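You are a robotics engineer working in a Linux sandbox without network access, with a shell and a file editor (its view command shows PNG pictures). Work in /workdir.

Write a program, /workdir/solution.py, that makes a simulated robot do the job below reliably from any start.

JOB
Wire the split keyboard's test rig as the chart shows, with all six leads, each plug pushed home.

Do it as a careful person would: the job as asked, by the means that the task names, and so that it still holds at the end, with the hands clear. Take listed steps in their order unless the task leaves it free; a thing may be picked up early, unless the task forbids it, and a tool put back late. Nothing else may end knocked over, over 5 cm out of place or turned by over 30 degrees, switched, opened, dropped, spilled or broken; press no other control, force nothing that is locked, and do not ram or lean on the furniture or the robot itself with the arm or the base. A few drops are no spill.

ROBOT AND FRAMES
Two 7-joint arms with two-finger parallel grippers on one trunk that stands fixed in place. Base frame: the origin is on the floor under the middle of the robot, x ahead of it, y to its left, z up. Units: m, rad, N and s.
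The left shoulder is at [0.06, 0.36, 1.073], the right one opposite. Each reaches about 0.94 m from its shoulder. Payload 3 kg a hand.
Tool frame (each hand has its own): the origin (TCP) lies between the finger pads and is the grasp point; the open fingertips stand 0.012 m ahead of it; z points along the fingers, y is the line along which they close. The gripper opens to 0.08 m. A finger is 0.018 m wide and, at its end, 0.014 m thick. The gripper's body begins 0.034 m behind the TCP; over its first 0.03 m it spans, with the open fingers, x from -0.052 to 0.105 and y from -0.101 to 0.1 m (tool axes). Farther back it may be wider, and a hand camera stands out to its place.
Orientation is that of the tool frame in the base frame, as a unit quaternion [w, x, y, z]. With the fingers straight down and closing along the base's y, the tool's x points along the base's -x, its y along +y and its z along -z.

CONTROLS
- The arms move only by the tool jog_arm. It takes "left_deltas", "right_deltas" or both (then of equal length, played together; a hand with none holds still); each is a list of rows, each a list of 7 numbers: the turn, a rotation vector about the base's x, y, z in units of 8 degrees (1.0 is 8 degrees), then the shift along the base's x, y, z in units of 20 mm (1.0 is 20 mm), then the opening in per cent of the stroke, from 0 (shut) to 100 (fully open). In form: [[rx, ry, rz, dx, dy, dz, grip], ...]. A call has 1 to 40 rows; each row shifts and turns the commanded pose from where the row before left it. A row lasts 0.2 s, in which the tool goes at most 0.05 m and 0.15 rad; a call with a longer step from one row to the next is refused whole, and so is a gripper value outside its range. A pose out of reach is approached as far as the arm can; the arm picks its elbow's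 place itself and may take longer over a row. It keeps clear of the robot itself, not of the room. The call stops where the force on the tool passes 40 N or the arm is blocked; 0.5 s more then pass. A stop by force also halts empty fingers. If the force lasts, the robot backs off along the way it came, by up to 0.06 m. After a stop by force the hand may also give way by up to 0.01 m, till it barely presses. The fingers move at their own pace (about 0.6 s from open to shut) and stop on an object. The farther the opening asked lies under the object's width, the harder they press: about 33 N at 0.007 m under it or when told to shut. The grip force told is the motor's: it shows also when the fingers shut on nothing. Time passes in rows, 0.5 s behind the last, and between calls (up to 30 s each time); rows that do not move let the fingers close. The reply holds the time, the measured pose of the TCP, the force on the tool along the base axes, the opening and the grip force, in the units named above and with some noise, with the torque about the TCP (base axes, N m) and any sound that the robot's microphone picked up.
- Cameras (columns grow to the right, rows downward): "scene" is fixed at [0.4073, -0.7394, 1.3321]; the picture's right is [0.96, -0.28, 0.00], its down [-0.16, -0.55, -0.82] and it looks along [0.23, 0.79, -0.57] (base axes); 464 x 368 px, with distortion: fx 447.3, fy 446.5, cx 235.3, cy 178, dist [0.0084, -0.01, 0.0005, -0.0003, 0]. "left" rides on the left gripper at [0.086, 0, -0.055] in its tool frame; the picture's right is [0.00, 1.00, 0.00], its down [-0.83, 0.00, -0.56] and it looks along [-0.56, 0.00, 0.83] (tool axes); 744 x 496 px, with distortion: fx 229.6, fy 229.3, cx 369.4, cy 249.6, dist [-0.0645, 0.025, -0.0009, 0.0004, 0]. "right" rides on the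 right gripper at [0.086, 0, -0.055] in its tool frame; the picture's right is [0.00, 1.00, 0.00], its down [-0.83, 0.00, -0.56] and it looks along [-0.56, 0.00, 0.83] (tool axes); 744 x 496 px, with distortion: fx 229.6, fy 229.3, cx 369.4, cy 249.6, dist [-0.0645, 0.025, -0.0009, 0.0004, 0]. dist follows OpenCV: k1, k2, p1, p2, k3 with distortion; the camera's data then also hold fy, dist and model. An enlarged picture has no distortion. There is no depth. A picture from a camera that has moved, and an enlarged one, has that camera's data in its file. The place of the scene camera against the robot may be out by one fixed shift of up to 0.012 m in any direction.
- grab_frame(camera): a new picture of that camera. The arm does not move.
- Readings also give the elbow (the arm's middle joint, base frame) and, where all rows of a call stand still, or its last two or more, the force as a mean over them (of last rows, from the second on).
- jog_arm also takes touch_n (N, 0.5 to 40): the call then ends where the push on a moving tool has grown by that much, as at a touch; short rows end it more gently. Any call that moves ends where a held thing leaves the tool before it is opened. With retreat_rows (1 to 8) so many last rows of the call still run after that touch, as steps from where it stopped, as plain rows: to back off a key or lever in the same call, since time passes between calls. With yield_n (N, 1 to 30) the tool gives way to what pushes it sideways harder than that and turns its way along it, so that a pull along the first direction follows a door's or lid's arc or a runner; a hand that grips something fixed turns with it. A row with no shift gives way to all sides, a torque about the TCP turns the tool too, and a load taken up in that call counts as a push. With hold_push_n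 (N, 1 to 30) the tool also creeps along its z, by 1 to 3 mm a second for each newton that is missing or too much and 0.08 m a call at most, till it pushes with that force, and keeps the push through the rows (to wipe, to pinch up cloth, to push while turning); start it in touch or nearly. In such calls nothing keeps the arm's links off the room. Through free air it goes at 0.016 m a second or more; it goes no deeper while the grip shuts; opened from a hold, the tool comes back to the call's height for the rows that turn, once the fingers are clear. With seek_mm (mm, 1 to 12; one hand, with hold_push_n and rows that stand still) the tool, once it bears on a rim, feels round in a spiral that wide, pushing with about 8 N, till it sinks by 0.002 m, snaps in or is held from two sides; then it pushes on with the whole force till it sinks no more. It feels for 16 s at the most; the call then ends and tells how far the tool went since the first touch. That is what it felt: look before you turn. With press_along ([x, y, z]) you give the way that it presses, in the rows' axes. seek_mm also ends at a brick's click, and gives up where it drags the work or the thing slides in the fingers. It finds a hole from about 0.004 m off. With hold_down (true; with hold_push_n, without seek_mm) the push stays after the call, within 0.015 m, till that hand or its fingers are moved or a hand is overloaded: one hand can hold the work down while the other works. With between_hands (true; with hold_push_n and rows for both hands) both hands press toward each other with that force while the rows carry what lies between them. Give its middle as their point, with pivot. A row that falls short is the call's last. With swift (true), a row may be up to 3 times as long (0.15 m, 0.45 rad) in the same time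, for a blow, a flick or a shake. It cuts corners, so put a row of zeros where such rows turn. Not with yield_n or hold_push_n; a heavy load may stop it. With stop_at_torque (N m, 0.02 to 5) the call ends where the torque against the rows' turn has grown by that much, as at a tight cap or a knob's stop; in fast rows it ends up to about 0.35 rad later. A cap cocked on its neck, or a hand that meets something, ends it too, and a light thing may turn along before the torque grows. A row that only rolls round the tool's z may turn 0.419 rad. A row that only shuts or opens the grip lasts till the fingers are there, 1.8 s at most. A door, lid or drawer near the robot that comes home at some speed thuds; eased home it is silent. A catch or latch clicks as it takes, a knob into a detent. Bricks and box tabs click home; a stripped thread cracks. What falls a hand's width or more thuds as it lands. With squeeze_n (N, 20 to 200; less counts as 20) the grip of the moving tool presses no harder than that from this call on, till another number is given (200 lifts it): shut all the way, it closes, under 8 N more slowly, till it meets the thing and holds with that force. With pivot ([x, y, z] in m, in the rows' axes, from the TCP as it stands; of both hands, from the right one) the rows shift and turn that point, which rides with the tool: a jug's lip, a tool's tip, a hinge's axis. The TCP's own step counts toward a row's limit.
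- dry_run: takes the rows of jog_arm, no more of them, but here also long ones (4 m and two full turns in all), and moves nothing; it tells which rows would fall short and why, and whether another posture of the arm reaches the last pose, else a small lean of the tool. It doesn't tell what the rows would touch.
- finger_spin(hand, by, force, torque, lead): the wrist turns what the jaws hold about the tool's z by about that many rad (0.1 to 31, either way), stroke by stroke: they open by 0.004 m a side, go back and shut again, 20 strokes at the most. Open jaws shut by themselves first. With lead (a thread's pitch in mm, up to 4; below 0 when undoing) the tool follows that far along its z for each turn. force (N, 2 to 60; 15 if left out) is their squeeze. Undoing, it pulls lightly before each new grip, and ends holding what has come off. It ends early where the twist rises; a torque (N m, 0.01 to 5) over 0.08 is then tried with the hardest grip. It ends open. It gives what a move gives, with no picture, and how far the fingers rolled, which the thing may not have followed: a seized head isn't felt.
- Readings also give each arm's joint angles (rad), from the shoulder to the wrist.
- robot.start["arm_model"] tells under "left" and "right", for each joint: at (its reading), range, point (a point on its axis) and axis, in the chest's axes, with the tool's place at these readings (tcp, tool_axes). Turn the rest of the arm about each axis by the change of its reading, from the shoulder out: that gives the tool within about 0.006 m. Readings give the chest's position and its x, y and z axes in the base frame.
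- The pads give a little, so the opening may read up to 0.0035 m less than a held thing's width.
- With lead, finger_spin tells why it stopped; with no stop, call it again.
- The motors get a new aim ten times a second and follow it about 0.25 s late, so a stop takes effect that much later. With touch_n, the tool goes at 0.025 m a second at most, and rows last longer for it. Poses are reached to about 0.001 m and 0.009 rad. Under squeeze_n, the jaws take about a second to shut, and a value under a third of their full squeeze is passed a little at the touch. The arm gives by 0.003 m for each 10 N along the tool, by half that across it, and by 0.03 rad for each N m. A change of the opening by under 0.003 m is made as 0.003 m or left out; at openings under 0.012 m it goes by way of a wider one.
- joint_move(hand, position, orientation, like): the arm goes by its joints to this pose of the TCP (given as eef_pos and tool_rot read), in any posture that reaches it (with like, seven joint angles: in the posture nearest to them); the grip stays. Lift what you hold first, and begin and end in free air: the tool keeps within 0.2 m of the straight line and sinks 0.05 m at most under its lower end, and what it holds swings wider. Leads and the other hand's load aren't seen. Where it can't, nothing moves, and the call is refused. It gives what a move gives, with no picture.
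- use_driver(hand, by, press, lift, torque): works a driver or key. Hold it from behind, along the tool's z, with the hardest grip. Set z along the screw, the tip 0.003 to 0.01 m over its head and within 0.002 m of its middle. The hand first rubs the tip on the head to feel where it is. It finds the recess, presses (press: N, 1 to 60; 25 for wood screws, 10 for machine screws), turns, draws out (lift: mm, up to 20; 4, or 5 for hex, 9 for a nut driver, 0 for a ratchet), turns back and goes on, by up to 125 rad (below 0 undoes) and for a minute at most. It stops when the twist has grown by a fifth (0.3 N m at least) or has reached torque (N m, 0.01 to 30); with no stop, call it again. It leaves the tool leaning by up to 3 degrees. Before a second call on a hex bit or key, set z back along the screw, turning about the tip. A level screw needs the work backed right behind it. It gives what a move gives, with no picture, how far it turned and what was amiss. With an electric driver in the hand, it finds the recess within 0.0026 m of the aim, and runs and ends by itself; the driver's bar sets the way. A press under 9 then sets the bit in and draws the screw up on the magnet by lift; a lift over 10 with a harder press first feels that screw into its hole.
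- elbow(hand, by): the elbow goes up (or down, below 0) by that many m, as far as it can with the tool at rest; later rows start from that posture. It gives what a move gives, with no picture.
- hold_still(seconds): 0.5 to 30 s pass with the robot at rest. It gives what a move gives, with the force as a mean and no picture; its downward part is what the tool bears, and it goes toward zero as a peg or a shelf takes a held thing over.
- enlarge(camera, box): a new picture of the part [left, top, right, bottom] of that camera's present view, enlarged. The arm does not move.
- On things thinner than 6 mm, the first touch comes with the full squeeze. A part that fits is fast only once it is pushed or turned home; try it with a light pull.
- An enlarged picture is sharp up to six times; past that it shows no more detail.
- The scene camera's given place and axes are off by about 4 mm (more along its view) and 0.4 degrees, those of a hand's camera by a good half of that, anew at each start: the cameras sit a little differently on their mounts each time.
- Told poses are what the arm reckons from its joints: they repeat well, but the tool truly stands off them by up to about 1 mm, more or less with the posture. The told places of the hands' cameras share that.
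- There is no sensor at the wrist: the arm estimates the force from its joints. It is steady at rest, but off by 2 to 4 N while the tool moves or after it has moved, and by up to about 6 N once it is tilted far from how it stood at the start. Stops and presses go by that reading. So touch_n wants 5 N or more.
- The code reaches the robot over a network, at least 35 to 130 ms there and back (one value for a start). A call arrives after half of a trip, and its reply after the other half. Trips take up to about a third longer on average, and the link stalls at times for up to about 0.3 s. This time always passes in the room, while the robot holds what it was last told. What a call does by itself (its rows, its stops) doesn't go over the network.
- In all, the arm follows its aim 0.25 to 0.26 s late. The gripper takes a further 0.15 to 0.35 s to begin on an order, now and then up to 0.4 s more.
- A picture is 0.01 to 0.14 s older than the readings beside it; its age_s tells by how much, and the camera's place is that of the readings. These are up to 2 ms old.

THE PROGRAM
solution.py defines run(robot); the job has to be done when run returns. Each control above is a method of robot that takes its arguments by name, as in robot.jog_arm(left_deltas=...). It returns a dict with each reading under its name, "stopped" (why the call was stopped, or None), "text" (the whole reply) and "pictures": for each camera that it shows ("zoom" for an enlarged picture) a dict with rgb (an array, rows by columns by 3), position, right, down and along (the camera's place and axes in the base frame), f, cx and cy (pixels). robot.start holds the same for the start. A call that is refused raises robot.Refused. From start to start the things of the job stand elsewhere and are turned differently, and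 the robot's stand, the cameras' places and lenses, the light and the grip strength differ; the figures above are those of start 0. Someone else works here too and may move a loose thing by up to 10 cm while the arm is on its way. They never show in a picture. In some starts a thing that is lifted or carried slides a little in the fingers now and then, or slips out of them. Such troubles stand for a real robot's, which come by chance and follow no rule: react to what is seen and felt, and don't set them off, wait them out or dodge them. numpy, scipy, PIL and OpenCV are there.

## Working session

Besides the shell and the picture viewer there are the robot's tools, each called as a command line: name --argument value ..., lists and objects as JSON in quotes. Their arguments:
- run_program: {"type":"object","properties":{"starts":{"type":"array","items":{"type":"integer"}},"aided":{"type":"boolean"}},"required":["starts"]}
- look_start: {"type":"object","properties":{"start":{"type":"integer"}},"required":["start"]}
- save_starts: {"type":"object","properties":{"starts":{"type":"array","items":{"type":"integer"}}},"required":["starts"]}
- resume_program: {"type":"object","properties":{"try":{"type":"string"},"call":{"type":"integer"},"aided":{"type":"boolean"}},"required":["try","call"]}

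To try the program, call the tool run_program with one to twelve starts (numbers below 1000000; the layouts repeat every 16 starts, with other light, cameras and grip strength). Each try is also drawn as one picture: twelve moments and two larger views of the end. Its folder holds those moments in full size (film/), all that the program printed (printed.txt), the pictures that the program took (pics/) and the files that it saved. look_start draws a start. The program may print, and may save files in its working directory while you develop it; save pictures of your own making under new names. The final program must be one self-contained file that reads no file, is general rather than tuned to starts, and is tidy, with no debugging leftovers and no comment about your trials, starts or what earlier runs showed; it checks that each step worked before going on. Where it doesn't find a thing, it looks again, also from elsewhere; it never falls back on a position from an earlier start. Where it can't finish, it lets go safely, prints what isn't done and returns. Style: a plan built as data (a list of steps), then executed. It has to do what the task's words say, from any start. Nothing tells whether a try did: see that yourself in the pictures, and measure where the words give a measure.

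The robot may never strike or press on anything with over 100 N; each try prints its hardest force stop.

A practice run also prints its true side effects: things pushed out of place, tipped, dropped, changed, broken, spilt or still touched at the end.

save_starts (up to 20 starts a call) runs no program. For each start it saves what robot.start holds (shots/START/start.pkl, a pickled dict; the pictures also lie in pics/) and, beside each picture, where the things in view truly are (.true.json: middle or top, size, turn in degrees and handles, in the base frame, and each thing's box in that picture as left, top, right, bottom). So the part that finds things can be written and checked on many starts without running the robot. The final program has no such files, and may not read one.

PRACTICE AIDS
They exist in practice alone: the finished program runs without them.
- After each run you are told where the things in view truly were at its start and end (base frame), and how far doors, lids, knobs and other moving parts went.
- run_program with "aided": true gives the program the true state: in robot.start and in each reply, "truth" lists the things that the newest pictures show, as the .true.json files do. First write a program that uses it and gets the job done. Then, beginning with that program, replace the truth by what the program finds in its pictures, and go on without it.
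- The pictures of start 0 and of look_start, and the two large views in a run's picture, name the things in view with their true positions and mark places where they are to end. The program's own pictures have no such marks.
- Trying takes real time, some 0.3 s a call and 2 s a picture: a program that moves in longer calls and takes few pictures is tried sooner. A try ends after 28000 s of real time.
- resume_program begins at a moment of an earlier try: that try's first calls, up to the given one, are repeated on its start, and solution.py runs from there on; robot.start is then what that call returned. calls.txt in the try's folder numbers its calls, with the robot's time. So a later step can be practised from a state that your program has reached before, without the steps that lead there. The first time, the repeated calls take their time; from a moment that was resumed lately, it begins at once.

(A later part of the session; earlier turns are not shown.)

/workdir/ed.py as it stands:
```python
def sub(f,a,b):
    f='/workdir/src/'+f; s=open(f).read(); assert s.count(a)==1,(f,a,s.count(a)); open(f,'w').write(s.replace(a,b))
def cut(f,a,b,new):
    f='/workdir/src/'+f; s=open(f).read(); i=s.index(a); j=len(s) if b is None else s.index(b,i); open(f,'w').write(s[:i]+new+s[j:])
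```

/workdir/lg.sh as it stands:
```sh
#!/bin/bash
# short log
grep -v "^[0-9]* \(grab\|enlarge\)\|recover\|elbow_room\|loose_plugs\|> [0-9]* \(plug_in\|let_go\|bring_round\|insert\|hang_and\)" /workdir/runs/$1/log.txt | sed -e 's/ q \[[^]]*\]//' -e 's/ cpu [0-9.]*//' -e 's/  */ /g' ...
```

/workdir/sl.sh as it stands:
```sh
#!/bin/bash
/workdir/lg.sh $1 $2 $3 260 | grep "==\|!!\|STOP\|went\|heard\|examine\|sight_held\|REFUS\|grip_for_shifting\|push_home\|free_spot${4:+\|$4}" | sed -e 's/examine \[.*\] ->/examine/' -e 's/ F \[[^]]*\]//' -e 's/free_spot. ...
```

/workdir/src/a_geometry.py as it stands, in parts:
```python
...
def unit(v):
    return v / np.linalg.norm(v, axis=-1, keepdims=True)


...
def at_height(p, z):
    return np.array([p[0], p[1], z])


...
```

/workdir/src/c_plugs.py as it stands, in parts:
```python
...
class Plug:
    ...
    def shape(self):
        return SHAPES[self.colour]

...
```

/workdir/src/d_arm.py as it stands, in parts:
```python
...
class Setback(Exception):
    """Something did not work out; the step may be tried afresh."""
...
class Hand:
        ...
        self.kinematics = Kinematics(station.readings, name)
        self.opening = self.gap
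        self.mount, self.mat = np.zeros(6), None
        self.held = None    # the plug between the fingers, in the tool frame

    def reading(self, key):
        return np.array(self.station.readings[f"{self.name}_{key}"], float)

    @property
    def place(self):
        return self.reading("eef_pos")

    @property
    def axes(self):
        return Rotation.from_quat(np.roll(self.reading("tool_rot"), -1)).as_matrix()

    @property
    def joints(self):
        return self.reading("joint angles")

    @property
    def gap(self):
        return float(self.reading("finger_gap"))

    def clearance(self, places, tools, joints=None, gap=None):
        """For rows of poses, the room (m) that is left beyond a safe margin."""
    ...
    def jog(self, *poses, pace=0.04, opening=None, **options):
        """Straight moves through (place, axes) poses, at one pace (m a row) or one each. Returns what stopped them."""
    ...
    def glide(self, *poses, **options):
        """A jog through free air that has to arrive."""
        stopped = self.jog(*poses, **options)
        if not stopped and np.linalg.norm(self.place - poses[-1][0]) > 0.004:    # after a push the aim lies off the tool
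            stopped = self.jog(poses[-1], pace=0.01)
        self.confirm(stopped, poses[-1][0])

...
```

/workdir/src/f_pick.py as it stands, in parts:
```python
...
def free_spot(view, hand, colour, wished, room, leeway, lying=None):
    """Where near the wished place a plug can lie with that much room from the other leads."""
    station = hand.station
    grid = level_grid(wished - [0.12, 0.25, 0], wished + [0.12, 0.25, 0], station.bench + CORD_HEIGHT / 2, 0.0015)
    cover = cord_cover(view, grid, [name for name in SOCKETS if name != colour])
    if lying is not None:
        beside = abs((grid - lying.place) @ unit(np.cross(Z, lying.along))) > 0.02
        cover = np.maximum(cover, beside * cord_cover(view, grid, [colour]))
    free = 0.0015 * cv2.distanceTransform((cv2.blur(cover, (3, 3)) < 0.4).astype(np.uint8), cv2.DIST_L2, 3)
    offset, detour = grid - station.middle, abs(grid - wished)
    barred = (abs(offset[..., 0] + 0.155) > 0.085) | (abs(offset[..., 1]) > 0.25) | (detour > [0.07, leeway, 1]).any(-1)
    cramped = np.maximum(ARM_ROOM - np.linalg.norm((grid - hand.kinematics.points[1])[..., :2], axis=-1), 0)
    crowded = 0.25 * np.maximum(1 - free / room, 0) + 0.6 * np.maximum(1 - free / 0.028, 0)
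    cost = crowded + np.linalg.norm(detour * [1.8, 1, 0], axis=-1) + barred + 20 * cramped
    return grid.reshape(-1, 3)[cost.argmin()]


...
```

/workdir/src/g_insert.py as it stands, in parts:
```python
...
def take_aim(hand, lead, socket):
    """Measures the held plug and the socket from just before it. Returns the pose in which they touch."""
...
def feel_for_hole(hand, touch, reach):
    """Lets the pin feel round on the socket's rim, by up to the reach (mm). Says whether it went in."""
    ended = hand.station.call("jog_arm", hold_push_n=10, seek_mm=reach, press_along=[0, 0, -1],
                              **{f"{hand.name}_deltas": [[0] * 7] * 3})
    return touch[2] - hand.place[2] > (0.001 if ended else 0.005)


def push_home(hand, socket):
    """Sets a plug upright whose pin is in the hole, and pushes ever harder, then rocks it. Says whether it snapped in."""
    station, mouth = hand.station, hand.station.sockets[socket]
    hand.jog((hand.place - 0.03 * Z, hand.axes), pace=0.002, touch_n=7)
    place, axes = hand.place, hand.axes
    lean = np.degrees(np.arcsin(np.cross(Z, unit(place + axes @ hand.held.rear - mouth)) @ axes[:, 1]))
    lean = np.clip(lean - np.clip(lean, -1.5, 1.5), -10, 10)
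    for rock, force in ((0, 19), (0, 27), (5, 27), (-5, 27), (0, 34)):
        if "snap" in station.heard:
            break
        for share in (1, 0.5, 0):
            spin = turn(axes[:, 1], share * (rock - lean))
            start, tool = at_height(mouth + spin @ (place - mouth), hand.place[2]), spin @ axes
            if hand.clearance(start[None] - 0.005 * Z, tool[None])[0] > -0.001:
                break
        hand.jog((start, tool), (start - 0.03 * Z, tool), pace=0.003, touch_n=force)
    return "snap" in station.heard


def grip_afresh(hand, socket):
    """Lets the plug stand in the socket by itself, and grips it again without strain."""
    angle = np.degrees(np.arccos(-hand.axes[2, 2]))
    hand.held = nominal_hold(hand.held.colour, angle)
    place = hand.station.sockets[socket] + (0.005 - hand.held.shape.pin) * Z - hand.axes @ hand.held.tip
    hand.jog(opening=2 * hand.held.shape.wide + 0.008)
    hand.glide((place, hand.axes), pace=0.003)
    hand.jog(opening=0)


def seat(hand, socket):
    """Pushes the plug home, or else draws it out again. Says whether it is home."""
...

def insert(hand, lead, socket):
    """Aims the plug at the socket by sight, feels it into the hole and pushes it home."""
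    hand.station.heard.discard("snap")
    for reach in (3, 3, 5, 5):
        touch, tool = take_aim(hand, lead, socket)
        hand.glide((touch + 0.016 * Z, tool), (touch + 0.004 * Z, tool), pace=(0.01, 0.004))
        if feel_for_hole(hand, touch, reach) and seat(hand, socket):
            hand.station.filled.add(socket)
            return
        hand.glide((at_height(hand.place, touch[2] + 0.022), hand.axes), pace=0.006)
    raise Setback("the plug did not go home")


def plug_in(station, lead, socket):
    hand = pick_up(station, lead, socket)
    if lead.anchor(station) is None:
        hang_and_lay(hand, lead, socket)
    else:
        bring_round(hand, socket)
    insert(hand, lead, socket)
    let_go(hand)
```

```bash
cd /workdir && grep "^   P" runs/014_start50/log.txt | awk '/lean/{n++; if(n>=9){if(last)print last; print}} /cmd/&&n>=9{last=$0}' | sed -e 's/ dq \[[^]]*\]//' -e 's/ rot \[[^]]*\]//' -e 's/  */ /g' -e 's/\[ /[/g' -e 's/ \]/]/g' -e 's/^ P //' -e 's/g0\.[07] //' -e 's/ \[[^]]*\]$//' | cut -c1-80 | paste - - | head -32; python t26.py 014_start50 | cut -c1-110 | head -16; ./sl.sh 014_start50 200 300 | grep -v "   P" | head -20
```

```text
right POWER right lean -1.2 rock -4 share 1.0 [0.7851 -0.2264 0.804]	cmd [0.3 0. -12.] meas [0.1 0.1 -1.8] F [-9.2 -1.1 22.7] 
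right POWER right lean -1.2 rock 4 share 1.0 [0.7873 -0.227 0.8035]	cmd [-0.3 -0.1 -24.] meas [0.1 0.1 -11.3] F [-9. -2.7 24.4] 
right POWER right lean -1.2 rock -8 share 0.0 [0.7846 -0.2265 0.7927]	cmd [0.5 -0.4 -12.] meas [-0.2 0.2 -1.4] F [-8.6 -0.9 22.9] 
right POWER right lean -1.2 rock -2 share 0.0 [0.7841 -0.2262 0.7915]	cmd [0.9 0. -16.] meas [-0.4 0. -0.2] F [-16.9 -4.4 33.9] 
right POWER right lean -2.0 rock 0 share 1.0 [0.7851 -0.2274 0.8053]	cmd [0. 0. -14.] meas [3.1 -0.3 -2.5] F [-2.1 -1.9 22.8] 
right POWER right lean -2.0 rock -4 share 1.0 [0.7862 -0.2277 0.8039]	cmd [0.4 0. -12.] meas [0.8 0. -2.] F [-8.2 -1. 22.6] 
right POWER right lean -2.0 rock 4 share 1.0 [0.788 -0.2277 0.8033]	cmd [0.1 -0.5 -24.] meas [-0.3 0.2 -11.] F [-10. -1.9 26.1] 
right POWER right lean -2.0 rock -8 share 0.0 [0.7846 -0.2272 0.7933]	cmd [-0.2 -1.3 -14.] meas [0. 0.3 -2.2] F [-7.8 -0.5 24.3] 
right POWER right lean -2.0 rock -2 share 0.0 [0.7849 -0.227 0.7914]	cmd [0.8 -0.3 -16.] meas [-0.2 0.2 -0.3] F [-14.3 -3.5 31.7] 
right POWER right lean -2.1 rock 0 share 1.0 [0.7855 -0.2277 0.8055]	cmd [-1.2 0.1 -12.] meas [1.7 -0.2 -1.2] F [-1.5 -1.6 22.2] 
right POWER right lean -2.1 rock -4 share 1.0 [0.7856 -0.2277 0.8046]	cmd [-2. -0.7 -26.] meas [-0.3 0.4 -12.9] F [-4.3 0.8 23.5] 
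right POWER right lean -2.1 rock 4 share 0.0 [0.785 -0.227 0.7922]	cmd [0.2 0. -12.] meas [0.2 0. -0.4] F [-9.9 -1. 24.5] 
right POWER right lean -2.1 rock -8 share 0.0 [0.785 -0.2269 0.7922]	cmd [-0.3 0. -14.] meas [0.1 0. -0.5] F [-7.3 -2. 26.] 
right POWER right lean -2.1 rock -2 share 0.0 [0.7852 -0.227 0.7919]	cmd [0.6 0.3 -16.] meas [-0.3 0. -0.2] F [-14.7 -3.2 33.8] 
right POWER right lean -0.9 rock 0 share 0.0 [0.7856 -0.2284 0.792]	cmd [0. 0. -14.] meas [3.9 1.3 -0.7] F [0. 0.3 24.4] 
right POWER right lean -0.9 rock -4 share 0.0 [0.7867 -0.2283 0.7919]	cmd [-1.6 -0.1 -14.] meas [1.1 0.1 -0.4] F [-3. -0.8 25.8] 
right POWER right lean -0.9 rock 4 share 0.0 [0.7858 -0.2285 0.7917]	cmd [-2.3 -0.6 -14.] meas [1.1 0.1 -0.2] F [0.7 -0.9 25.2] 
right POWER right lean -0.9 rock -8 share 0.0 [0.7855 -0.2282 0.7918]	cmd [-2.7 -1. -14.] meas [1. 0.2 -0.3] F [-0.6 -0.9 23.8] 
right POWER right lean -0.9 rock -2 share 0.0 [0.7859 -0.2281 0.7918]	cmd [-4.5 -0.4 -18.] meas [0.7 -0.1 -0.2] F [-0.1 0.3 31.8] 
tester USB right lean -0.5 rock 0 share 1.0 [0.7822 -0.0114 0.8035]	cmd [0.1 -0.2 -10.] meas [-0.1 0.2 -4.7] F [-3.9 0. 10.] snap
left USB right lean -2.0 rock 0 share 1.0 [0.785 0.1286 0.8079]	cmd [0. 0. -16.] meas [1.2 0.6 -2.5] F [-5.7 -3. 23.4] 
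left USB right lean -2.0 rock -4 share 1.0 [0.7848 0.1283 0.8059]	cmd [0.3 0. -10.] meas [0.1 0.3 -4.5] F [-3. -1.3 8.8] snap
tester SCAN L left lean -2.9 rock 0 share 1.0 [0.7833 0.0361 0.8062]	cmd [0.3 0.4 -12.] meas [0.2 0. -5.6] F [-3.9 0.4 10.7] snap
left SCAN left lean -2.9 rock 0 share 1.0 [0.7839 0.1721 0.8064]	cmd [0. 0. -14.] meas [0.6 -0.1 -2.7] F [-8.9 2.2 23.] 
left SCAN left lean -2.9 rock -4 share 1.0 [0.7828 0.172 0.8034]	
runs/014_start50
61 tester POWER L l held err [1.1 0.7 1.8] tilt 2 ahead 8.9 24.8,14.7,3.8 27.3,14.3,3.2
69 tester POWER L l held err [0.6 0.1 2.9] tilt 1 ahead 8.9 27.3,14.3,3.2
133 left POWER     l held err [ 1.6 -0.1 -0.3] tilt 2 ahead 9.9 81.1,12.3,5.5
202 tester POWER R r held err [ 0.6 -0.4  2.9] tilt 1 ahead 9.7 24.7,64.7,4.5
267 right POWER    r held err [ 1.6 -0.2  0.5] tilt 2 ahead 9.7 84.0,73.7,4.9
330 right POWER    r held err [ 1.2 -0.5  2.0] tilt 2 ahead 8.0 
359 right POWER    r held err [ 0.9 -0.2  1.5] tilt 1 ahead 8.9 84.2,72.7,5.1
423 right POWER    r held err [ 2.0 -1.0 -0.4] tilt 1 ahead 9.7 
452 right POWER    r held err [ 0.5 -0.1  1.2] tilt 1 ahead 8.6 84.6,72.4,5.1
595 tester USB     r held err [ 1.9 -0.7 -1.3] tilt 1 ahead 11.7 82.0,88.6,3.4
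627 left USB       r held err [ 1.8 -0.6  0.7] tilt 1 ahead 9.3 83.9,28.1,7.5
676 tester SCAN L  l held err [ 1.6  0.0 -0.4] tilt 3 ahead 10.5 81.7,36.4,5.4
709 left SCAN      l held err [0.7 0.1 0.8] tilt 0 ahead 9.5 82.4,72.0,5.9
 > 202 ([ 0.1186 -0.4693 10.8814] ang 61.7 q0.80)
205 t364 r 3 [0.8247, -0.0353, 0.8045] gap 0.0108 STOP: sank went: [-0.0017, -0.0013, -0.0047]
206 t365 r 16 [0.8248, -0.0353, 0.8045] gap 0.0108 STOP: touch T7
227 t389 r 3 [0.8263, -0.0353, 0.798] gap 0.0106 heard: snap
== 230 red right POWER]
 > 239 examine [<red [ 0.5754 -0.0909 0.7479] az-171 p-8.9 r0 q0.84>
 > 243 shift True
 > 243 spot [ 0.6037 -0.1068 0.7405]
 > 258 examine [<red [ 0.6027 -0.1022 0.7464] az171 p0.9 r0 q0.81>
 > 267 ([-5.6816 -0.5493 11.7533] ang 75.7 q0.75)
270 t461 r 3 [0.784, -0.2263, 0.8049] gap 0.0108 STOP: sank went: [0.0002, 0.0017, -0.0051]
271 t462 r 16 [0.784, -0.2263, 0.8049] gap 0.0108 STOP: touch T7
```

```bash
cd /workdir && ./lg.sh 014_start50 269 292 200 | grep -v "^ P\|^ >" | sed -e 's/jog_a //' -e 's/gap [0-9.]* //' | cut -c1-110
```

```text
269 t449 r 10 [0.784, -0.2281, 0.8129] z [ 0.95 -0.2 -0.25] F [-2.6, -5.7, 3.6] 
270 t461 r 3 [0.784, -0.2263, 0.8049] z [ 0.95 -0.19 -0.23] F [-2.5, -5.9, 4.6] STOP: sank went: [0.0002, 0.00
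271 t462 r 16 [0.784, -0.2263, 0.8049] z [ 0.95 -0.19 -0.23] F [-1.7, -5.7, 4.0] STOP: touch T7
272 t463 r 1 [0.7845, -0.2265, 0.8052] z [ 0.95 -0.19 -0.25] F [-3.9, -5.8, 4.0] 
274 t465 r 3 [0.7844, -0.2265, 0.8051] z [ 0.95 -0.19 -0.25] F [-4.4, -5.7, 7.1] 
275 t466 r 3 [0.7844, -0.2265, 0.8051] z [ 0.95 -0.19 -0.25] F [-5.9, -6.1, 11.0] 
276 t468 r 3 [0.7848, -0.2264, 0.8051] z [ 0.95 -0.2 -0.24] F [-9.4, -7.0, 15.8] 
277 t469 r 3 [0.7849, -0.2265, 0.805] z [ 0.95 -0.2 -0.24] F [-8.5, -6.9, 19.0] 
278 t470 r 3 [0.7855, -0.2266, 0.8045] z [ 0.95 -0.2 -0.24] F [-7.6, -8.4, 22.5] 
279 t471 r 3 [0.7861, -0.2267, 0.8038] z [ 0.95 -0.2 -0.23] F [-7.2, -8.7, 24.6] 
280 t472 r 3 [0.7861, -0.2268, 0.8034] z [ 0.95 -0.19 -0.23] F [-4.3, -8.1, 26.1] 
281 t473 r 1 [0.7865, -0.2268, 0.8035] z [ 0.95 -0.19 -0.25] F [-2.9, -7.4, 4.9] 
282 t474 r 2 [0.7851, -0.2264, 0.804] z [ 0.96 -0.2 -0.19] F [3.5, -7.3, 1.9] 
284 t476 r 3 [0.785, -0.2264, 0.804] z [ 0.96 -0.2 -0.19] F [0.6, -6.6, 7.0] 
285 t478 r 3 [0.785, -0.2264, 0.804] z [ 0.96 -0.2 -0.18] F [-1.0, -7.2, 11.1] 
286 t479 r 3 [0.7849, -0.2264, 0.804] z [ 0.96 -0.2 -0.18] F [-2.5, -7.5, 15.2] 
287 t480 r 3 [0.7848, -0.2264, 0.8035] z [ 0.96 -0.2 -0.18] F [-3.9, -7.8, 18.4] 
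288 t481 r 3 [0.7849, -0.2264, 0.803] z [ 0.96 -0.2 -0.18] F [-5.4, -8.2, 22.5] 
289 t482 r 3 [0.7851, -0.2263, 0.8022] z [ 0.96 -0.2 -0.17] F [-5.8, -8.3, 24.7] 
290 t483 r 1 [0.7852, -0.2263, 0.8023] z [ 0.96 -0.2 -0.18] F [1.6, -7.5, 4.9] 
291 t484 r 1 [0.7873, -0.227, 0.8035] z [ 0.93 -0.19 -0.32] F [2.7, -7.3, 6.0] 
```

```bash
cd /workdir && cat > x1.py <<'E'
import numpy as np, cv2
from scipy.spatial.transform import Rotation
np.set_printoptions(precision=1, suppress=True, linewidth=200)
H='right'
def run(robot):
    r=robot.hold_still(seconds=0.5); p0=np.array(r[H+'_eef_pos']); f0=np.array(r[H+'_wrist_force']); cmd=np.zeros(3)
    def look(tag):
        o=robot.grab_frame(camera='scene')
        t=[t for t in o.get('truth',[]) if t['name']=='red plug' and abs(t['centre'][1]-p0[1])<0.015]
        print('    ',tag,t and (t[0]['centre'],t[0]['tilt'],t[0]['foot_top_z']))
    def to(c,see=False):
        nonlocal cmd
        c=np.array(c,float); d=(c-cmd)/20; cmd=c
        o=robot.jog_arm(**{H+'_deltas':[[0,0,0,*d,0],[0]*7,[0]*7]})
        m=(np.array(o[H+'_eef_pos'])-p0)*1000; f=np.array(o[H+'_wrist_force'])-f0
        print('cmd',c,'meas',m,'F',f,'T',np.array(o[H+'_ft_torque'])*100,'SNAP' if 'snap' in o['text'] else '')
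        if see: look('')
        return 'snap' in o['text']
    look('start')
    for c in ([0,0,-1.5],[-1.5,0,-1.5],[-3,0,-1.5],[-4.5,0,-1.5],[-6,0,-1.5],[-3,0,-1.5],[0,0,-1.5],[1.5,0,-1.5],[3,0,-1.5],[0,0,-1.5],[0,1.5,-1.5],[0,3,-1.5],[0,0,-1.5],[0,-1.5,-1.5],[0,-3,-1.5],[0,0,-1.5]):
        if to(c,abs(c[0])+abs(c[1])>=3): return
    for z in (4,6,8,10,12):
        if to([-2-0.2*z,-0.04*z,-z]): break
    look('end')
E
cp x1.py solution.py; sed -n 269,272p runs/014_start50/calls.txt
```

```text
269 449.2 s jog_arm
270 461.0 s jog_arm
271 462.2 s jog_arm
272 463.0 s jog_arm
```

resume_program --try "014_start50" --call 271 --aided true

```text
start 50: the program ran to its end; ended at 489 s after 31 calls; force stops 0; side effects: rig power lead b is still touched; picture: runs/015_start50/film.png
truly, at the start (base frame, m): yellow scan lead middle [0.58, 0.218, 0.743]; yellow plug middle [0.686, 0.242, 0.745], turned -88.0 degrees; yellow plug middle [0.687, 0.2, 0.745], turned -88.0 degrees; red power lead middle [0.599, 0.111, 0.743]; red plug middle [0.703, 0.138, 0.746], turned -87.0 degrees; red plug middle [0.705, 0.096, 0.746], turned -87.0 degrees; blue link lead middle [0.597, 0.046, 0.743]; blue plug middle [0.704, 0.065, 0.745], turned -91.0 degrees; blue plug middle [0.703, 0.023, 0.745], turned -91.0 degrees; white usb lead middle [0.613, -0.085, 0.745]; white plug middle [0.705, -0.034, 0.744], turned -72.0 degrees; white plug middle [0.718, -0.075, 0.744], turned -72.0 degrees; red power lead middle [0.519, -0.074, 0.742]; red plug middle [0.625, -0.062, 0.746], turned -95.0 degrees; red plug middle [0.621, -0.103, 0.746], turned -95.0 degrees; yellow scan lead middle [0.557, -0.216, 0.743]
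truly, at the end (base frame, m): yellow scan lead middle [0.58, 0.218, 0.743]; yellow plug middle [0.686, 0.242, 0.745], turned -88.0 degrees; yellow plug middle [0.687, 0.2, 0.745], turned -88.0 degrees; red power lead middle [0.863, 0.123, 0.825]; red plug middle [0.833, 0.014, 0.793], turned 80.0 degrees; red plug middle [0.792, 0.212, 0.794], turned 113.0 degrees; blue link lead middle [0.597, 0.046, 0.743]; blue plug middle [0.704, 0.065, 0.745], turned -91.0 degrees; blue plug middle [0.703, 0.023, 0.745], turned -91.0 degrees; white usb lead middle [0.619, -0.099, 0.743]; white plug middle [0.7, -0.026, 0.744], turned -57.0 degrees; white plug middle [0.72, -0.077, 0.744], turned -61.0 degrees; red power lead middle [0.857, -0.143, 0.833]; red plug middle [0.834, -0.034, 0.794], turned 84.0 degrees; red plug middle [0.792, -0.227, 0.793], turned -110.0 degrees; yellow scan lead middle [0.557, -0.216, 0.743]
     start ([0.793, -0.227, 0.798], 4, [0.775, 0.821])
cmd [ 0.   0.  -1.5] meas [ 0.   0.  -0.1] F [-1.9 -0.3  4.1] T [19. 51. 62.] 
cmd [-1.5  0.  -1.5] meas [-0.1  0.1 -0.1] F [ 0.6 -1.1  3.3] T [16. 47. 61.] 
cmd [-3.   0.  -1.5] meas [-0.2  0.  -0.1] F [ 3.1 -0.7  2.3] T [17. 39. 63.] 
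      ([0.792, -0.227, 0.798], 4, [0.775, 0.821])
cmd [-4.5  0.  -1.5] meas [-1.1  0.   0. ] F [6.2 0.3 1.1] T [20. 31. 61.] 
      ([0.792, -0.227, 0.798], 2, [0.775, 0.821])
cmd [-6.   0.  -1.5] meas [-2.6  0.1 -0.1] F [6.1 0.4 1. ] T [21. 32. 59.] 
      ([0.791, -0.227, 0.798], 1, [0.776, 0.821])
cmd [-3.   0.  -1.5] meas [-2.4  0.1  0. ] F [0.1 0.3 3. ] T [20. 48. 58.] 
      ([0.791, -0.227, 0.798], 1, [0.776, 0.821])
cmd [ 0.   0.  -1.5] meas [-2.1  0.2  0. ] F [-6.7 -1.1  5.6] T [16. 63. 57.] 
cmd [ 1.5  0.  -1.5] meas [-1.3  0.1  0.3] F [-7.7 -1.1  6. ] T [13. 64. 56.] 
cmd [ 3.   0.  -1.5] meas [ 0.3 -0.1  0.1] F [-9.  -1.9  6.4] T [11. 66. 52.] 
      ([0.793, -0.227, 0.798], 6, [0.775, 0.822])
cmd [ 0.   0.  -1.5] meas [ 0.1 -0.2  0. ] F [-2.5  0.1  4.5] T [14. 53. 52.] 
cmd [ 0.   1.5 -1.5] meas [ 0.1 -0.1  0. ] F [-2.  -2.4  4.4] T [ 9. 52. 54.] 
cmd [ 0.   3.  -1.5] meas [ 0.1 -0.1  0. ] F [-2.  -4.   4.6] T [ 5. 53. 51.] 
      ([0.793, -0.227, 0.798], 5, [0.775, 0.822])
cmd [ 0.   0.  -1.5] meas [ 0.1 -0.2  0. ] F [-2.1 -1.3  4.4] T [13. 52. 52.] 
cmd [ 0.  -1.5 -1.5] meas [ 0.1 -0.3  0. ] F [-2.1  1.3  4.2] T [18. 54. 54.] 
cmd [ 0.  -3.  -1.5] meas [ 0.1 -0.4  0. ] F [-2.2  2.7  4.2] T [23. 53. 55.] 
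      ([0.793, -0.227, 0.798], 5, [0.775, 0.822])
cmd [ 0.   0.  -1.5] meas [ 0.1 -0.3  0. ] F [-1.9 -1.2  4.4] T [14. 54. 55.] 
cmd [-2.8 -0.2 -4. ] meas [-0.1 -0.3  0. ] F [ 3.7 -0.2  5.9] T [15. 40. 55.] 
cmd [-3.2 -0.2 -6. ] meas [-0.2 -0.3  0. ] F [ 2.5 -0.5  9.8] T [14. 41. 55.] 
cmd [-3.6 -0.3 -8. ] meas [-0.3 -0.1 -0.5] F [ 1.4 -0.8 13. ] T [11. 40. 54.] 
cmd [ -4.   -0.4 -10. ] meas [-0.3 -0.1 -1.2] F [ 2.8 -0.9 16.2] T [12. 37. 59.] 
cmd [ -4.4  -0.5 -12. ] meas [-1.  -0.1 -5.1] F [ 3.8 -0.2 11.3] T [13. 27. 53.] SNAP
     end ([0.792, -0.227, 0.793], 3, [0.77, 0.817])
```

```bash
cd /workdir && python - <<'E'
from ed import *
cut('g_insert.py','def push_home(hand, socket):','def grip_afresh(hand, socket):','''def push_home(hand, socket):
    """Pushes a plug whose pin is in the hole, nudging it to and fro so that it cannot wedge. Says whether it snapped in."""
    station, mouth = hand.station, hand.station.sockets[socket]
    down = -Z - 0.2 * unit((hand.place - hand.shoulder) * [1, 1, 0])    # aimed straight down, the arm pushes outward too
    hand.jog((hand.place + 0.015 * down, hand.axes), pace=0.001, touch_n=7)
    start, aim, idle, depth = hand.place, hand.place, hand.force[2], 0.006
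    ahead = unit(hand.axes[:, 2] * [1, 1, 0])
    upright = ahead if (start + hand.axes @ hand.held.rear - mouth) @ ahead < -0.002 else -ahead
    lowest = mouth[2] - hand.held.shape.pin - (hand.axes @ hand.held.tip)[2] - 0.006
    tries = [(force, nudge / 1000) for force in (19, 25) for nudge in (1.5, 3.5, 5.5, 1, -2, -4, -6)]
    while tries and "snap" not in station.heard and hand.place[2] > lowest and depth < 0.035:
        force, nudge = tries[0]
        step = start + depth * down + nudge * upright - aim
        aim += step
        if hand.jog((hand.place + step, hand.axes), pace=0.003):
            return "snap" in station.heard
        missing = force - (hand.force[2] - idle)
        depth += np.clip(missing / 2000, 0, 0.0025)
        if missing < 1.5:
            tries.pop(0)
    hand.jog((2 * hand.place - aim, hand.axes), pace=0.006)    # takes the strain off
    return "snap" in station.heard


''')
cut('g_insert.py','def insert(hand, lead, socket):','def plug_in(','''def insert(hand, lead, socket):
    """Aims the plug at the socket by sight, feels it into the hole and pushes it home."""
    hand.station.heard.discard("snap")
    for reach in (3, 3, 5, 5):
        touch, tool = take_aim(hand, lead, socket)
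        hand.glide((touch + 0.016 * Z, tool), (touch + 0.004 * Z, tool), pace=(0.01, 0.004))
        in_hole = feel_for_hole(hand, touch, reach)
        if in_hole and seat(hand, socket):
            hand.station.filled.add(socket)
            return
        hand.glide((at_height(hand.place, touch[2] + 0.022), hand.axes), pace=0.006)
        if in_hole:    # the pushing has spoilt the grip
            break
    raise Setback("the plug did not go home")


''')
sub('d_arm.py','''    @property
    def gap(self):''','''    @property
    def force(self):
        return self.reading("wrist_force")

    @property
    def shoulder(self):
        return self.kinematics.points[1]

    @property
    def gap(self):''')
sub('f_pick.py','hand.kinematics.points[1]','hand.shoulder')
E
cat src/e_survey.py; sed -n '/^def take_turn/,/^def /p;/^def park/,/^def /p' src/*.py | head -5; ./lg.sh 013_start43 326 336 220 | cut -c1-220; ./lg.sh 013_start44 266 272 220
```

```text
# ---------------------------------------------------------------- finding the rig

PARKED = np.array([0.37, 0.50, 0.97])


def park(hand):
    place = PARKED * [1, SIDE[hand.name], 1]
    if np.linalg.norm(hand.place - place) > 0.02:
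        hand.go(place, attitude(-45 * SIDE[hand.name], 45), UPRIGHT, STROKE)


def take_turn(station, name):
    """That hand, with the other one out of its way."""
    for hand in station.hands.values():
        if hand.name != name:
            park(hand)
    return station.hands[name]


def look_at_rig(station, centre, looks):
    """Pictures from both hands; a look is (ahead, outward, height, tilt, roll) from the centre."""
    views = []
    for name in HANDS:
        hand, side = take_turn(station, name), SIDE[name]
        for ahead, outward, height, tilt, roll in looks:
            hand.go(centre + [ahead, side * outward, height], attitude(0, tilt, side * roll),
                    WRIST_OVER if roll == 180 else UPRIGHT, STROKE)
            view = hand.picture()
            if hand.mat is None:
                view.mat = hand.mat = mat_colour(view, centre + [-0.2, -0.15, 0], centre + [-0.08, 0.15, 0], station.bench)
            views.append(view)
    return views


def survey(station):
    """Finds the twelve sockets and calibrates the hand cameras on them."""
    centre, views, found = np.array([0.74, 0.0, station.top]), [], None
    low, high = centre - [0.16, 0.45, 0], centre + [0.2, 0.45, 0]
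    for ahead, outward, roll in ((-0.07, 0.05, 0), (-0.04, 0.10, 25), (-0.10, 0.0, -25)):
        views += look_at_rig(station, centre, [(ahead, outward, 0.19, 10, roll), (ahead, outward + 0.1, 0.17, 20, roll)])
        found = identify(views, low, high, station.top)
        if found:
            break
    if not found:
        raise Setback("the rig's sockets were not found")
    station.sockets = found[0]
    for outward in (0.08, 0.11, 0.05):
        views = look_at_rig(station, station.middle, [(-0.07, outward, 0.12, 10, -50), (-0.07, outward, 0.12, 10, 60),
                                                      (-0.07, 0.02, 0.08, 70, 180)]) + views
        found = identify(views, station.middle - [0.05, 0.28, 0], station.middle + [0.08, 0.28, 0], station.top)
        if found:
            mounts, sockets, error = adjust(found[1], found[0], station.top)
            if error < 0.4:
                station.sockets, station.top = sockets, sockets["tester USB"][2]
                for name, hand in station.hands.items():
                    hand.mount = mounts[name]
                return
    raise Setback("the rig's sockets could not be measured")
def park(hand):
    place = PARKED * [1, SIDE[hand.name], 1]
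    if np.linalg.norm(hand.place - place) > 0.02:
        hand.go(place, attitude(-45 * SIDE[hand.name], 45), UPRIGHT, STROKE)

326 t636 jog_a r 2 [0.4503, -0.2694, 0.8354] z [-0.14 -0.05 -0.99] gap 0.0799 F [-1.1, 0.8, -1.6] 
 > 328 examine [right <yellow [ 0.5051 -0.2447 0.7457] az-160 p0.0 r0 q1.00>] -> [<yellow [ 0.5051 -0.2454 0.7456] az-161 p0.6 r0 q0.80> .]
329 t641 jog_a r 2 [0.5117, -0.243, 0.8138] z [-0.23 -0.08 -0.97] gap 0.0284 F [-0.4, -1.6, -0.2] 
330 t642 jog_a r 3 [0.5117, -0.2424, 0.7722] z [-0.24 -0.08 -0.97] gap 0.0284 F [1.5, -1.3, 0.4] 
331 t645 jog_a r 10 [0.5116, -0.2433, 0.7545] z [-0.24 -0.08 -0.97] gap 0.0284 F [-1.6, -0.5, 4.6] T7
332 t646 jog_a r 1 [0.5124, -0.2431, 0.7558] z [-0.23 -0.08 -0.97] gap 0.0097 F [1.3, -0.7, 6.1] STOP: the force on the tool passed its limit at 40 N (the readings are from after the stop) 
 > 332 close_on [right held([-4.9203 -0. 11.8017] ang 75.1 q0.00) <yellow [ 0.5051 -0.2454 0.7456] az-161 p0.6 r0 q0.80> [ 0.5118 -0.2431 0.7539] M 0.0290 [0.0082 0.0116]] -> True
 > 332 grip_for_plugging [right held([-4.9203 -0. 11.8017] ang 75.1 q0.00) yellow right SCAN <yellow [ 0.5051 -0.2454 0.7456] az-161 p0.6 r0 q0.80> 0.0275] -> True
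333 t648 jog_a r 9 [0.5706, -0.2436, 0.878] z [-0.24 -0.08 -0.97] gap 0.0097 F [-2.6, -0.8, 0.0] 
334 joint_move REFUSED it found no way there; nothing moved
335 t651 joint r 0 [0.5645, -0.3194, 0.8712] z [ 0.31 -0.76 -0.58] gap 0.0097 F [-2.5, -0.7, -1.9] 
336 t654 joint r 0 [0.571, -0.2429, 0.8804] z [ 0.94 -0.2 -0.26] gap 0.0097 F [-0.7, -3.5, 0.5] 
 > 267 examine [left <yellow [0.5746 0.1189 0.7454] az10 p0.0 r0 q0.99>] -> [<yellow [0.5726 0.1185 0.7449] az10 p1.6 r0 q0.80> .]
268 t535 jog_a l 2 [0.5656, 0.1178, 0.8136] z [ 0.27 0.05 -0.96] gap 0.0285 F [-1.5, -0.1, -1.9] 
269 t537 jog_a l 3 [0.5655, 0.1171, 0.7712] z [ 0.28 0.05 -0.96] gap 0.0285 F [-0.9, -0.1, 0.4] 
270 t539 jog_a l 10 [0.5656, 0.1169, 0.7543] z [ 0.28 0.05 -0.96] gap 0.0285 F [-0.3, 0.7, 1.6] T7
271 t540 jog_a l 1 [0.565, 0.1159, 0.7542] z [ 0.28 0.05 -0.96] gap 0.0099 F [0.3, 1.2, 0.2] STOP: the force on the tool passed its limit at 40 N (the readings are from after the stop) 
 > 271 close_on [left held([-5.0289 0. 11.1131] ang 72.1 q0.00) <yellow [0.5726 0.1185 0.7449] az10 p1.6 r0 q0.80> [0.5653 0.1172 0.7534] M 0.0290 [0.0082 0.0116]] -> True
 > 271 grip_for_plugging [left held([-5.0289 0. 11.1131] ang 72.1 q0.00) yellow tester SCAN L <yellow [0.5726 0.1185 0.7449] az10 p1.6 r0 q0.80> 0.0275] -> True
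272 t545 jog_a l 19 [0.5406, 0.0665, 1.1604] z [ 0.27 0.05 -0.96] gap 0.0099 F [-1.3, 0.4, -0.3] 
```

```bash
cd /workdir && cat src/b_vision.py; sed -n 1,63p src/a_geometry.py
```

```text
# ---------------------------------------------------------------- pictures

MAT_TINT = np.array([0.885, 1.0, 0.935], np.float32)   # the bench mat under white light
RING_RADIUS = 0.0096
RING_LOOK = {   # the mix of channels that sets a ring off from its box, and its hole's half sizes
    "red": ((1, -1, 0), (0.0036, 0.0036)),
    "yellow": ((0.5, 0.5, -1), (0.0022, 0.0022)),
    "blue": ((-1, 0, 1), (0.0022, 0.0022)),
    "white": ((0.33, 0.33, 0.33), (0.0026, 0.0064)),
}
CIRCLE = np.array([[np.cos(a), np.sin(a), 0] for a in np.arange(24) * np.pi / 12])


def ramp(value, low, high):
    return np.clip((value - low) / (high - low), 0, 1)


class View:
    """A hand camera's picture, with the camera's place and with colours relative to the mat."""

    def __init__(self, picture, hand, tool_axes, mount=np.zeros(6), mat=None):
        self.hand, self.tool_axes, self.rgb = hand, tool_axes, picture["rgb"]
        self.told_place = np.array(picture["position"], float)
        self.told_axes = np.array([picture[k] for k in ("right", "down", "along")], float).T
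        self.focal = np.array([picture["f"], picture.get("fy", picture["f"])], float)
        self.centre = np.array([picture["cx"], picture["cy"]], float)
        dist = picture.get("dist")
        self.dist = np.zeros(5) if dist is None else np.array(dist, float)
        self.mat, self.maps = mat, {}
        self.hidden = []    # sets of points whose hulls block the view
        self.remount(mount)

    def remount(self, mount):
        """Corrects the camera's place by a shift and a turn, both in tool axes."""
        self.place = self.told_place + self.tool_axes @ mount[:3]
        self.axes = Rotation.from_rotvec(self.tool_axes @ mount[3:]).as_matrix() @ self.told_axes

    def project(self, points):
        p = (np.asarray(points) - self.place) @ self.axes
        depth = np.maximum(p[..., 2], 1e-3)
        x, y = p[..., 0] / depth, p[..., 1] / depth
        k1, k2, p1, p2, k3 = self.dist
        r = np.minimum(x * x + y * y, 9.0)
        gain = 1 + r * (k1 + r * (k2 + r * k3))
        bent = np.stack([x * gain + 2 * p1 * x * y + p2 * (r + 2 * x * x),
                         y * gain + p1 * (r + 2 * y * y) + 2 * p2 * x * y], -1)
        return self.centre + self.focal * bent

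    def shows(self, points, border=0):
        uv = self.project(points)
        return ((uv >= border) & (uv <= np.array(self.rgb.shape[1::-1]) - 1 - border)).all(-1)

    def sample(self, image, points):
        """The image's values where the points are seen."""
        uv = np.clip(self.project(points), -9, 9999).astype(np.float32).reshape(-1, 2)
        rows = np.resize(uv, (len(uv) // 1000 + 1, 1000, 2))
        values = cv2.remap(image, rows, None, cv2.INTER_LINEAR).reshape(-1, *image.shape[2:])
        return values[:len(uv)].reshape(points.shape[:-1] + image.shape[2:])

    def balanced(self):
        """The picture without its colour cast, and with the shadows on the mat evened out."""
        if "balanced" not in self.maps:
            rgb = cv2.GaussianBlur((self.rgb / self.mat).astype(np.float32), (0, 0), 0.4 + self.focal[0] / 1200)
            level = rgb[::4, ::4, 1]
            bare = ((np.ptp(rgb[::4, ::4], axis=-1) < 0.07 * level) & (abs(level - 0.85) < 0.4)).astype(np.float32)
            total, share = (cv2.GaussianBlur(part, (0, 0), self.focal[0] / 90) + 0.05 for part in (level * bare, bare))
            self.maps["balanced"] = rgb * MAT_TINT / cv2.resize(total / share, rgb.shape[1::-1])[..., None]
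        return self.maps["balanced"]

    def tint(self, name):
        """For each pixel, how far it leans towards that lead's colour, and its brightness on a log scale."""
        if ("tint", name) not in self.maps:
            r, g, b = np.moveaxis(self.balanced(), -1, 0)
            level = np.maximum(np.maximum(r, g), b) + 0.25
            if name == "red":
                lean = r - g - 0.6 * np.maximum(g - b, 0)
            elif name == "yellow":
                lean = 1.3 * (np.minimum(r, g) - b)
            elif name == "blue":
                lean = b - (r + g) / 2 - 0.05 * level
            else:
                cast = np.maximum(np.ptp([r, g, b], axis=0) - 0.1 * level, 0) + 3 * np.maximum(g - (r + b) / 2, 0)
                lean = level * (0.12 + 0.4 * np.log(level)) - cast
            self.maps["tint", name] = np.dstack([lean / level, np.log(level - 0.15)]).astype(np.float32)
        return self.maps["tint", name]

    def colour(self, name):
        """For each pixel, from 0 to 1, how much it has that lead's colour."""
        if name not in self.maps:
            self.maps[name] = ramp(self.tint(name)[..., 0], 0.06, 0.28)
            for points in self.hidden:
                cv2.fillConvexPoly(self.maps[name], cv2.convexHull(self.project(points).astype(np.int32)), 0)
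        return self.maps[name]


def level_grid(low, high, z, step):
    xs, ys = np.arange(low[0], high[0], step), np.arange(low[1], high[1], step)
    return np.stack(np.meshgrid(xs, ys, [z], indexing="ij"), -1)[:, :, 0]


def mat_colour(view, low, high, z):
    """The colour that most of that part of the bench has."""
    grid = level_grid(low, high, z, 0.004)
    return np.median(view.sample(view.rgb, grid)[view.shows(grid)], axis=0)


def find_rings(view, colour, low, high, z, step=0.001):
    """The socket rings of one colour in a level rectangle, best first, as (likeness, centre)."""
    grid = level_grid(low, high, z, step)
    rgb = view.sample(view.balanced(), grid)
    weights, hole = RING_LOOK[colour]
    tint = rgb @ np.array(weights, np.float32)
    reach = int(0.0125 / step)
    x, y = np.mgrid[-reach:reach + 1, -reach:reach + 1] * step
    radius = np.hypot(x, y)
    slot = np.maximum(abs(x) - hole[0], abs(y) - hole[1]) if hole[0] != hole[1] else radius - hole[0]
    drop = 0.6 if colour == "white" else 1    # the box is grey, and lighter than the hole
    model = (1 - drop * ramp(radius - RING_RADIUS, -0.001, 0.001)) * ramp(slot, -0.001, 0.001)
    likeness = np.nan_to_num(cv2.matchTemplate(tint, model.astype(np.float32), cv2.TM_CCOEFF_NORMED))
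    peaks = (likeness > 0.72) & (likeness == cv2.dilate(likeness, np.ones((reach, reach), np.uint8)))
    found = []
    for i, j in zip(*np.nonzero(peaks[1:-1, 1:-1])):
        patch = likeness[i:i + 3, j:j + 3].astype(float)
        shift = [(a - c) / (2 * (a - 2 * b + c) - 1e-9) for a, b, c in (patch[:, 1], patch[1])]
        centre = grid[i + 1 + reach, j + 1 + reach] + step * np.array(shift + [0])
        rim, around = centre + 0.0078 * CIRCLE, centre + 0.0122 * CIRCLE
        unbroken = np.sort(view.sample(view.colour(colour), rim))[1] > 0.4
        contrast = np.median(view.sample(view.balanced(), rim).max(-1)) \
            - 1.2 * np.median(view.sample(view.balanced(), around)[:, 1])
        if unbroken and contrast > 0:
            found.append((patch[1, 1], centre))
    return sorted(found, key=lambda ring: -ring[0])


def adjust(sightings, sockets, top):
    """Fits the sockets' places, their height and both cameras' mounts to (view, socket, pixel) sightings."""
    names = list(sockets)
    views = list({id(view): view for view, _, _ in sightings}.values())
    seen = [([names.index(name) for v, name, _ in sightings if v is view],
             np.array([uv for v, _, uv in sightings if v is view])) for view in views]

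    def unpack(x):
        places = np.c_[x[13:].reshape(-1, 2), np.full(len(names), x[12])]
        return dict(zip(HANDS, x[:12].reshape(2, 6))), places

    def misfit(x):
        mounts, places = unpack(x)
        parts = [x[:12] / np.tile([0.003] * 3 + [0.005] * 3, 2), [(x[12] - top) / 0.01]]
        for view, (index, pixels) in zip(views, seen):
            view.remount(mounts[view.hand])
            parts.append((view.project(places[index]) - pixels).ravel() / 0.5)
        return np.concatenate(parts)

    guess = np.r_[np.zeros(12), top, np.array([sockets[name][:2] for name in names]).ravel()]
    best = least_squares(misfit, guess, loss="soft_l1", x_scale=0.001, max_nfev=25)
    error = np.median(np.abs(misfit(best.x)[13:])) * 0.5
    mounts, places = unpack(best.x)
    return mounts, dict(zip(names, places)), error


def identify(views, low, high, top):
    """Names the rings that the views agree on. Returns the sockets and their sightings, or None."""
    sockets, sightings = {}, []
    for colour, names in SOCKETS.items():
        groups = []
        for view in views:
            for likeness, centre in find_rings(view, colour, low, high, top):
                group = next((g for g in groups if np.linalg.norm(g[0][2] - centre) < 0.014), None)
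                if group is None:
                    groups.append(group := [])
                group.append((likeness, view, centre))
        groups = sorted((g for g in groups if len(g) > 1), key=lambda g: -sum(r[0] for r in g))[:len(names)]
        if len(groups) < len(names):
            return None
        for name, group in zip(names, sorted(groups, key=lambda g: -g[0][2][1])):
            sockets[name] = np.median([centre for _, _, centre in group], axis=0)
            sightings += [(view, name, view.project(centre)) for _, view, centre in group]
    row = np.array([sockets[name] for name in FRONT_ROW])
    in_order = np.all(np.diff(row[:, 1]) < -0.025) and np.ptp(row[:, 0]) < 0.06
    return (sockets, sightings) if in_order else None


"""Wires the split keyboard's test rig: six leads, twelve plugs, each pushed home."""
from collections import namedtuple
from dataclasses import dataclass
from functools import lru_cache

import cv2
import numpy as np
from scipy.optimize import least_squares
from scipy.spatial import ConvexHull
from scipy.spatial.transform import Rotation

X, Y, Z = np.eye(3)
HANDS = ("left", "right")
SIDE = {"left": 1, "right": -1}


# ---------------------------------------------------------------- geometry

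def unit(v):
    return v / np.linalg.norm(v, axis=-1, keepdims=True)


def turn(axis, degrees):
    return Rotation.from_rotvec(np.radians(degrees) * axis).as_matrix()


def turn_between(a, b):
    """The rotation vector that takes attitude a to attitude b."""
    return Rotation.from_matrix(b @ np.swapaxes(a, -1, -2)).as_rotvec()


def attitude(azimuth, tilt, roll=0.0):
    """Fingers down, rolled about themselves, then tilted towards the azimuth (degrees)."""
    return turn(Z, azimuth) @ turn(Y, -tilt) @ turn(Z, roll) @ np.diag([-1.0, 1.0, -1.0])


def heading(v):
    return np.degrees(np.arctan2(v[1], v[0]))


def wrap(degrees):
    return (degrees + 180) % 360 - 180


def at_height(p, z):
    return np.array([p[0], p[1], z])


# ---------------------------------------------------------------- the rig

SOCKETS = {   # by ring colour, from left to right
    "red": ("left POWER", "tester POWER L", "tester POWER R", "right POWER"),
    "yellow": ("left SCAN", "tester SCAN L", "tester SCAN R", "right SCAN"),
    "white": ("left USB", "tester USB"),
    "blue": ("left LINK", "right LINK"),
}
FRONT_ROW = ("left POWER", "left SCAN", "left USB", "left LINK", "tester SCAN L", "tester USB",
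             "tester SCAN R", "right LINK", "right SCAN", "right POWER")



def box_of(socket):
    return socket.split()[0]
```

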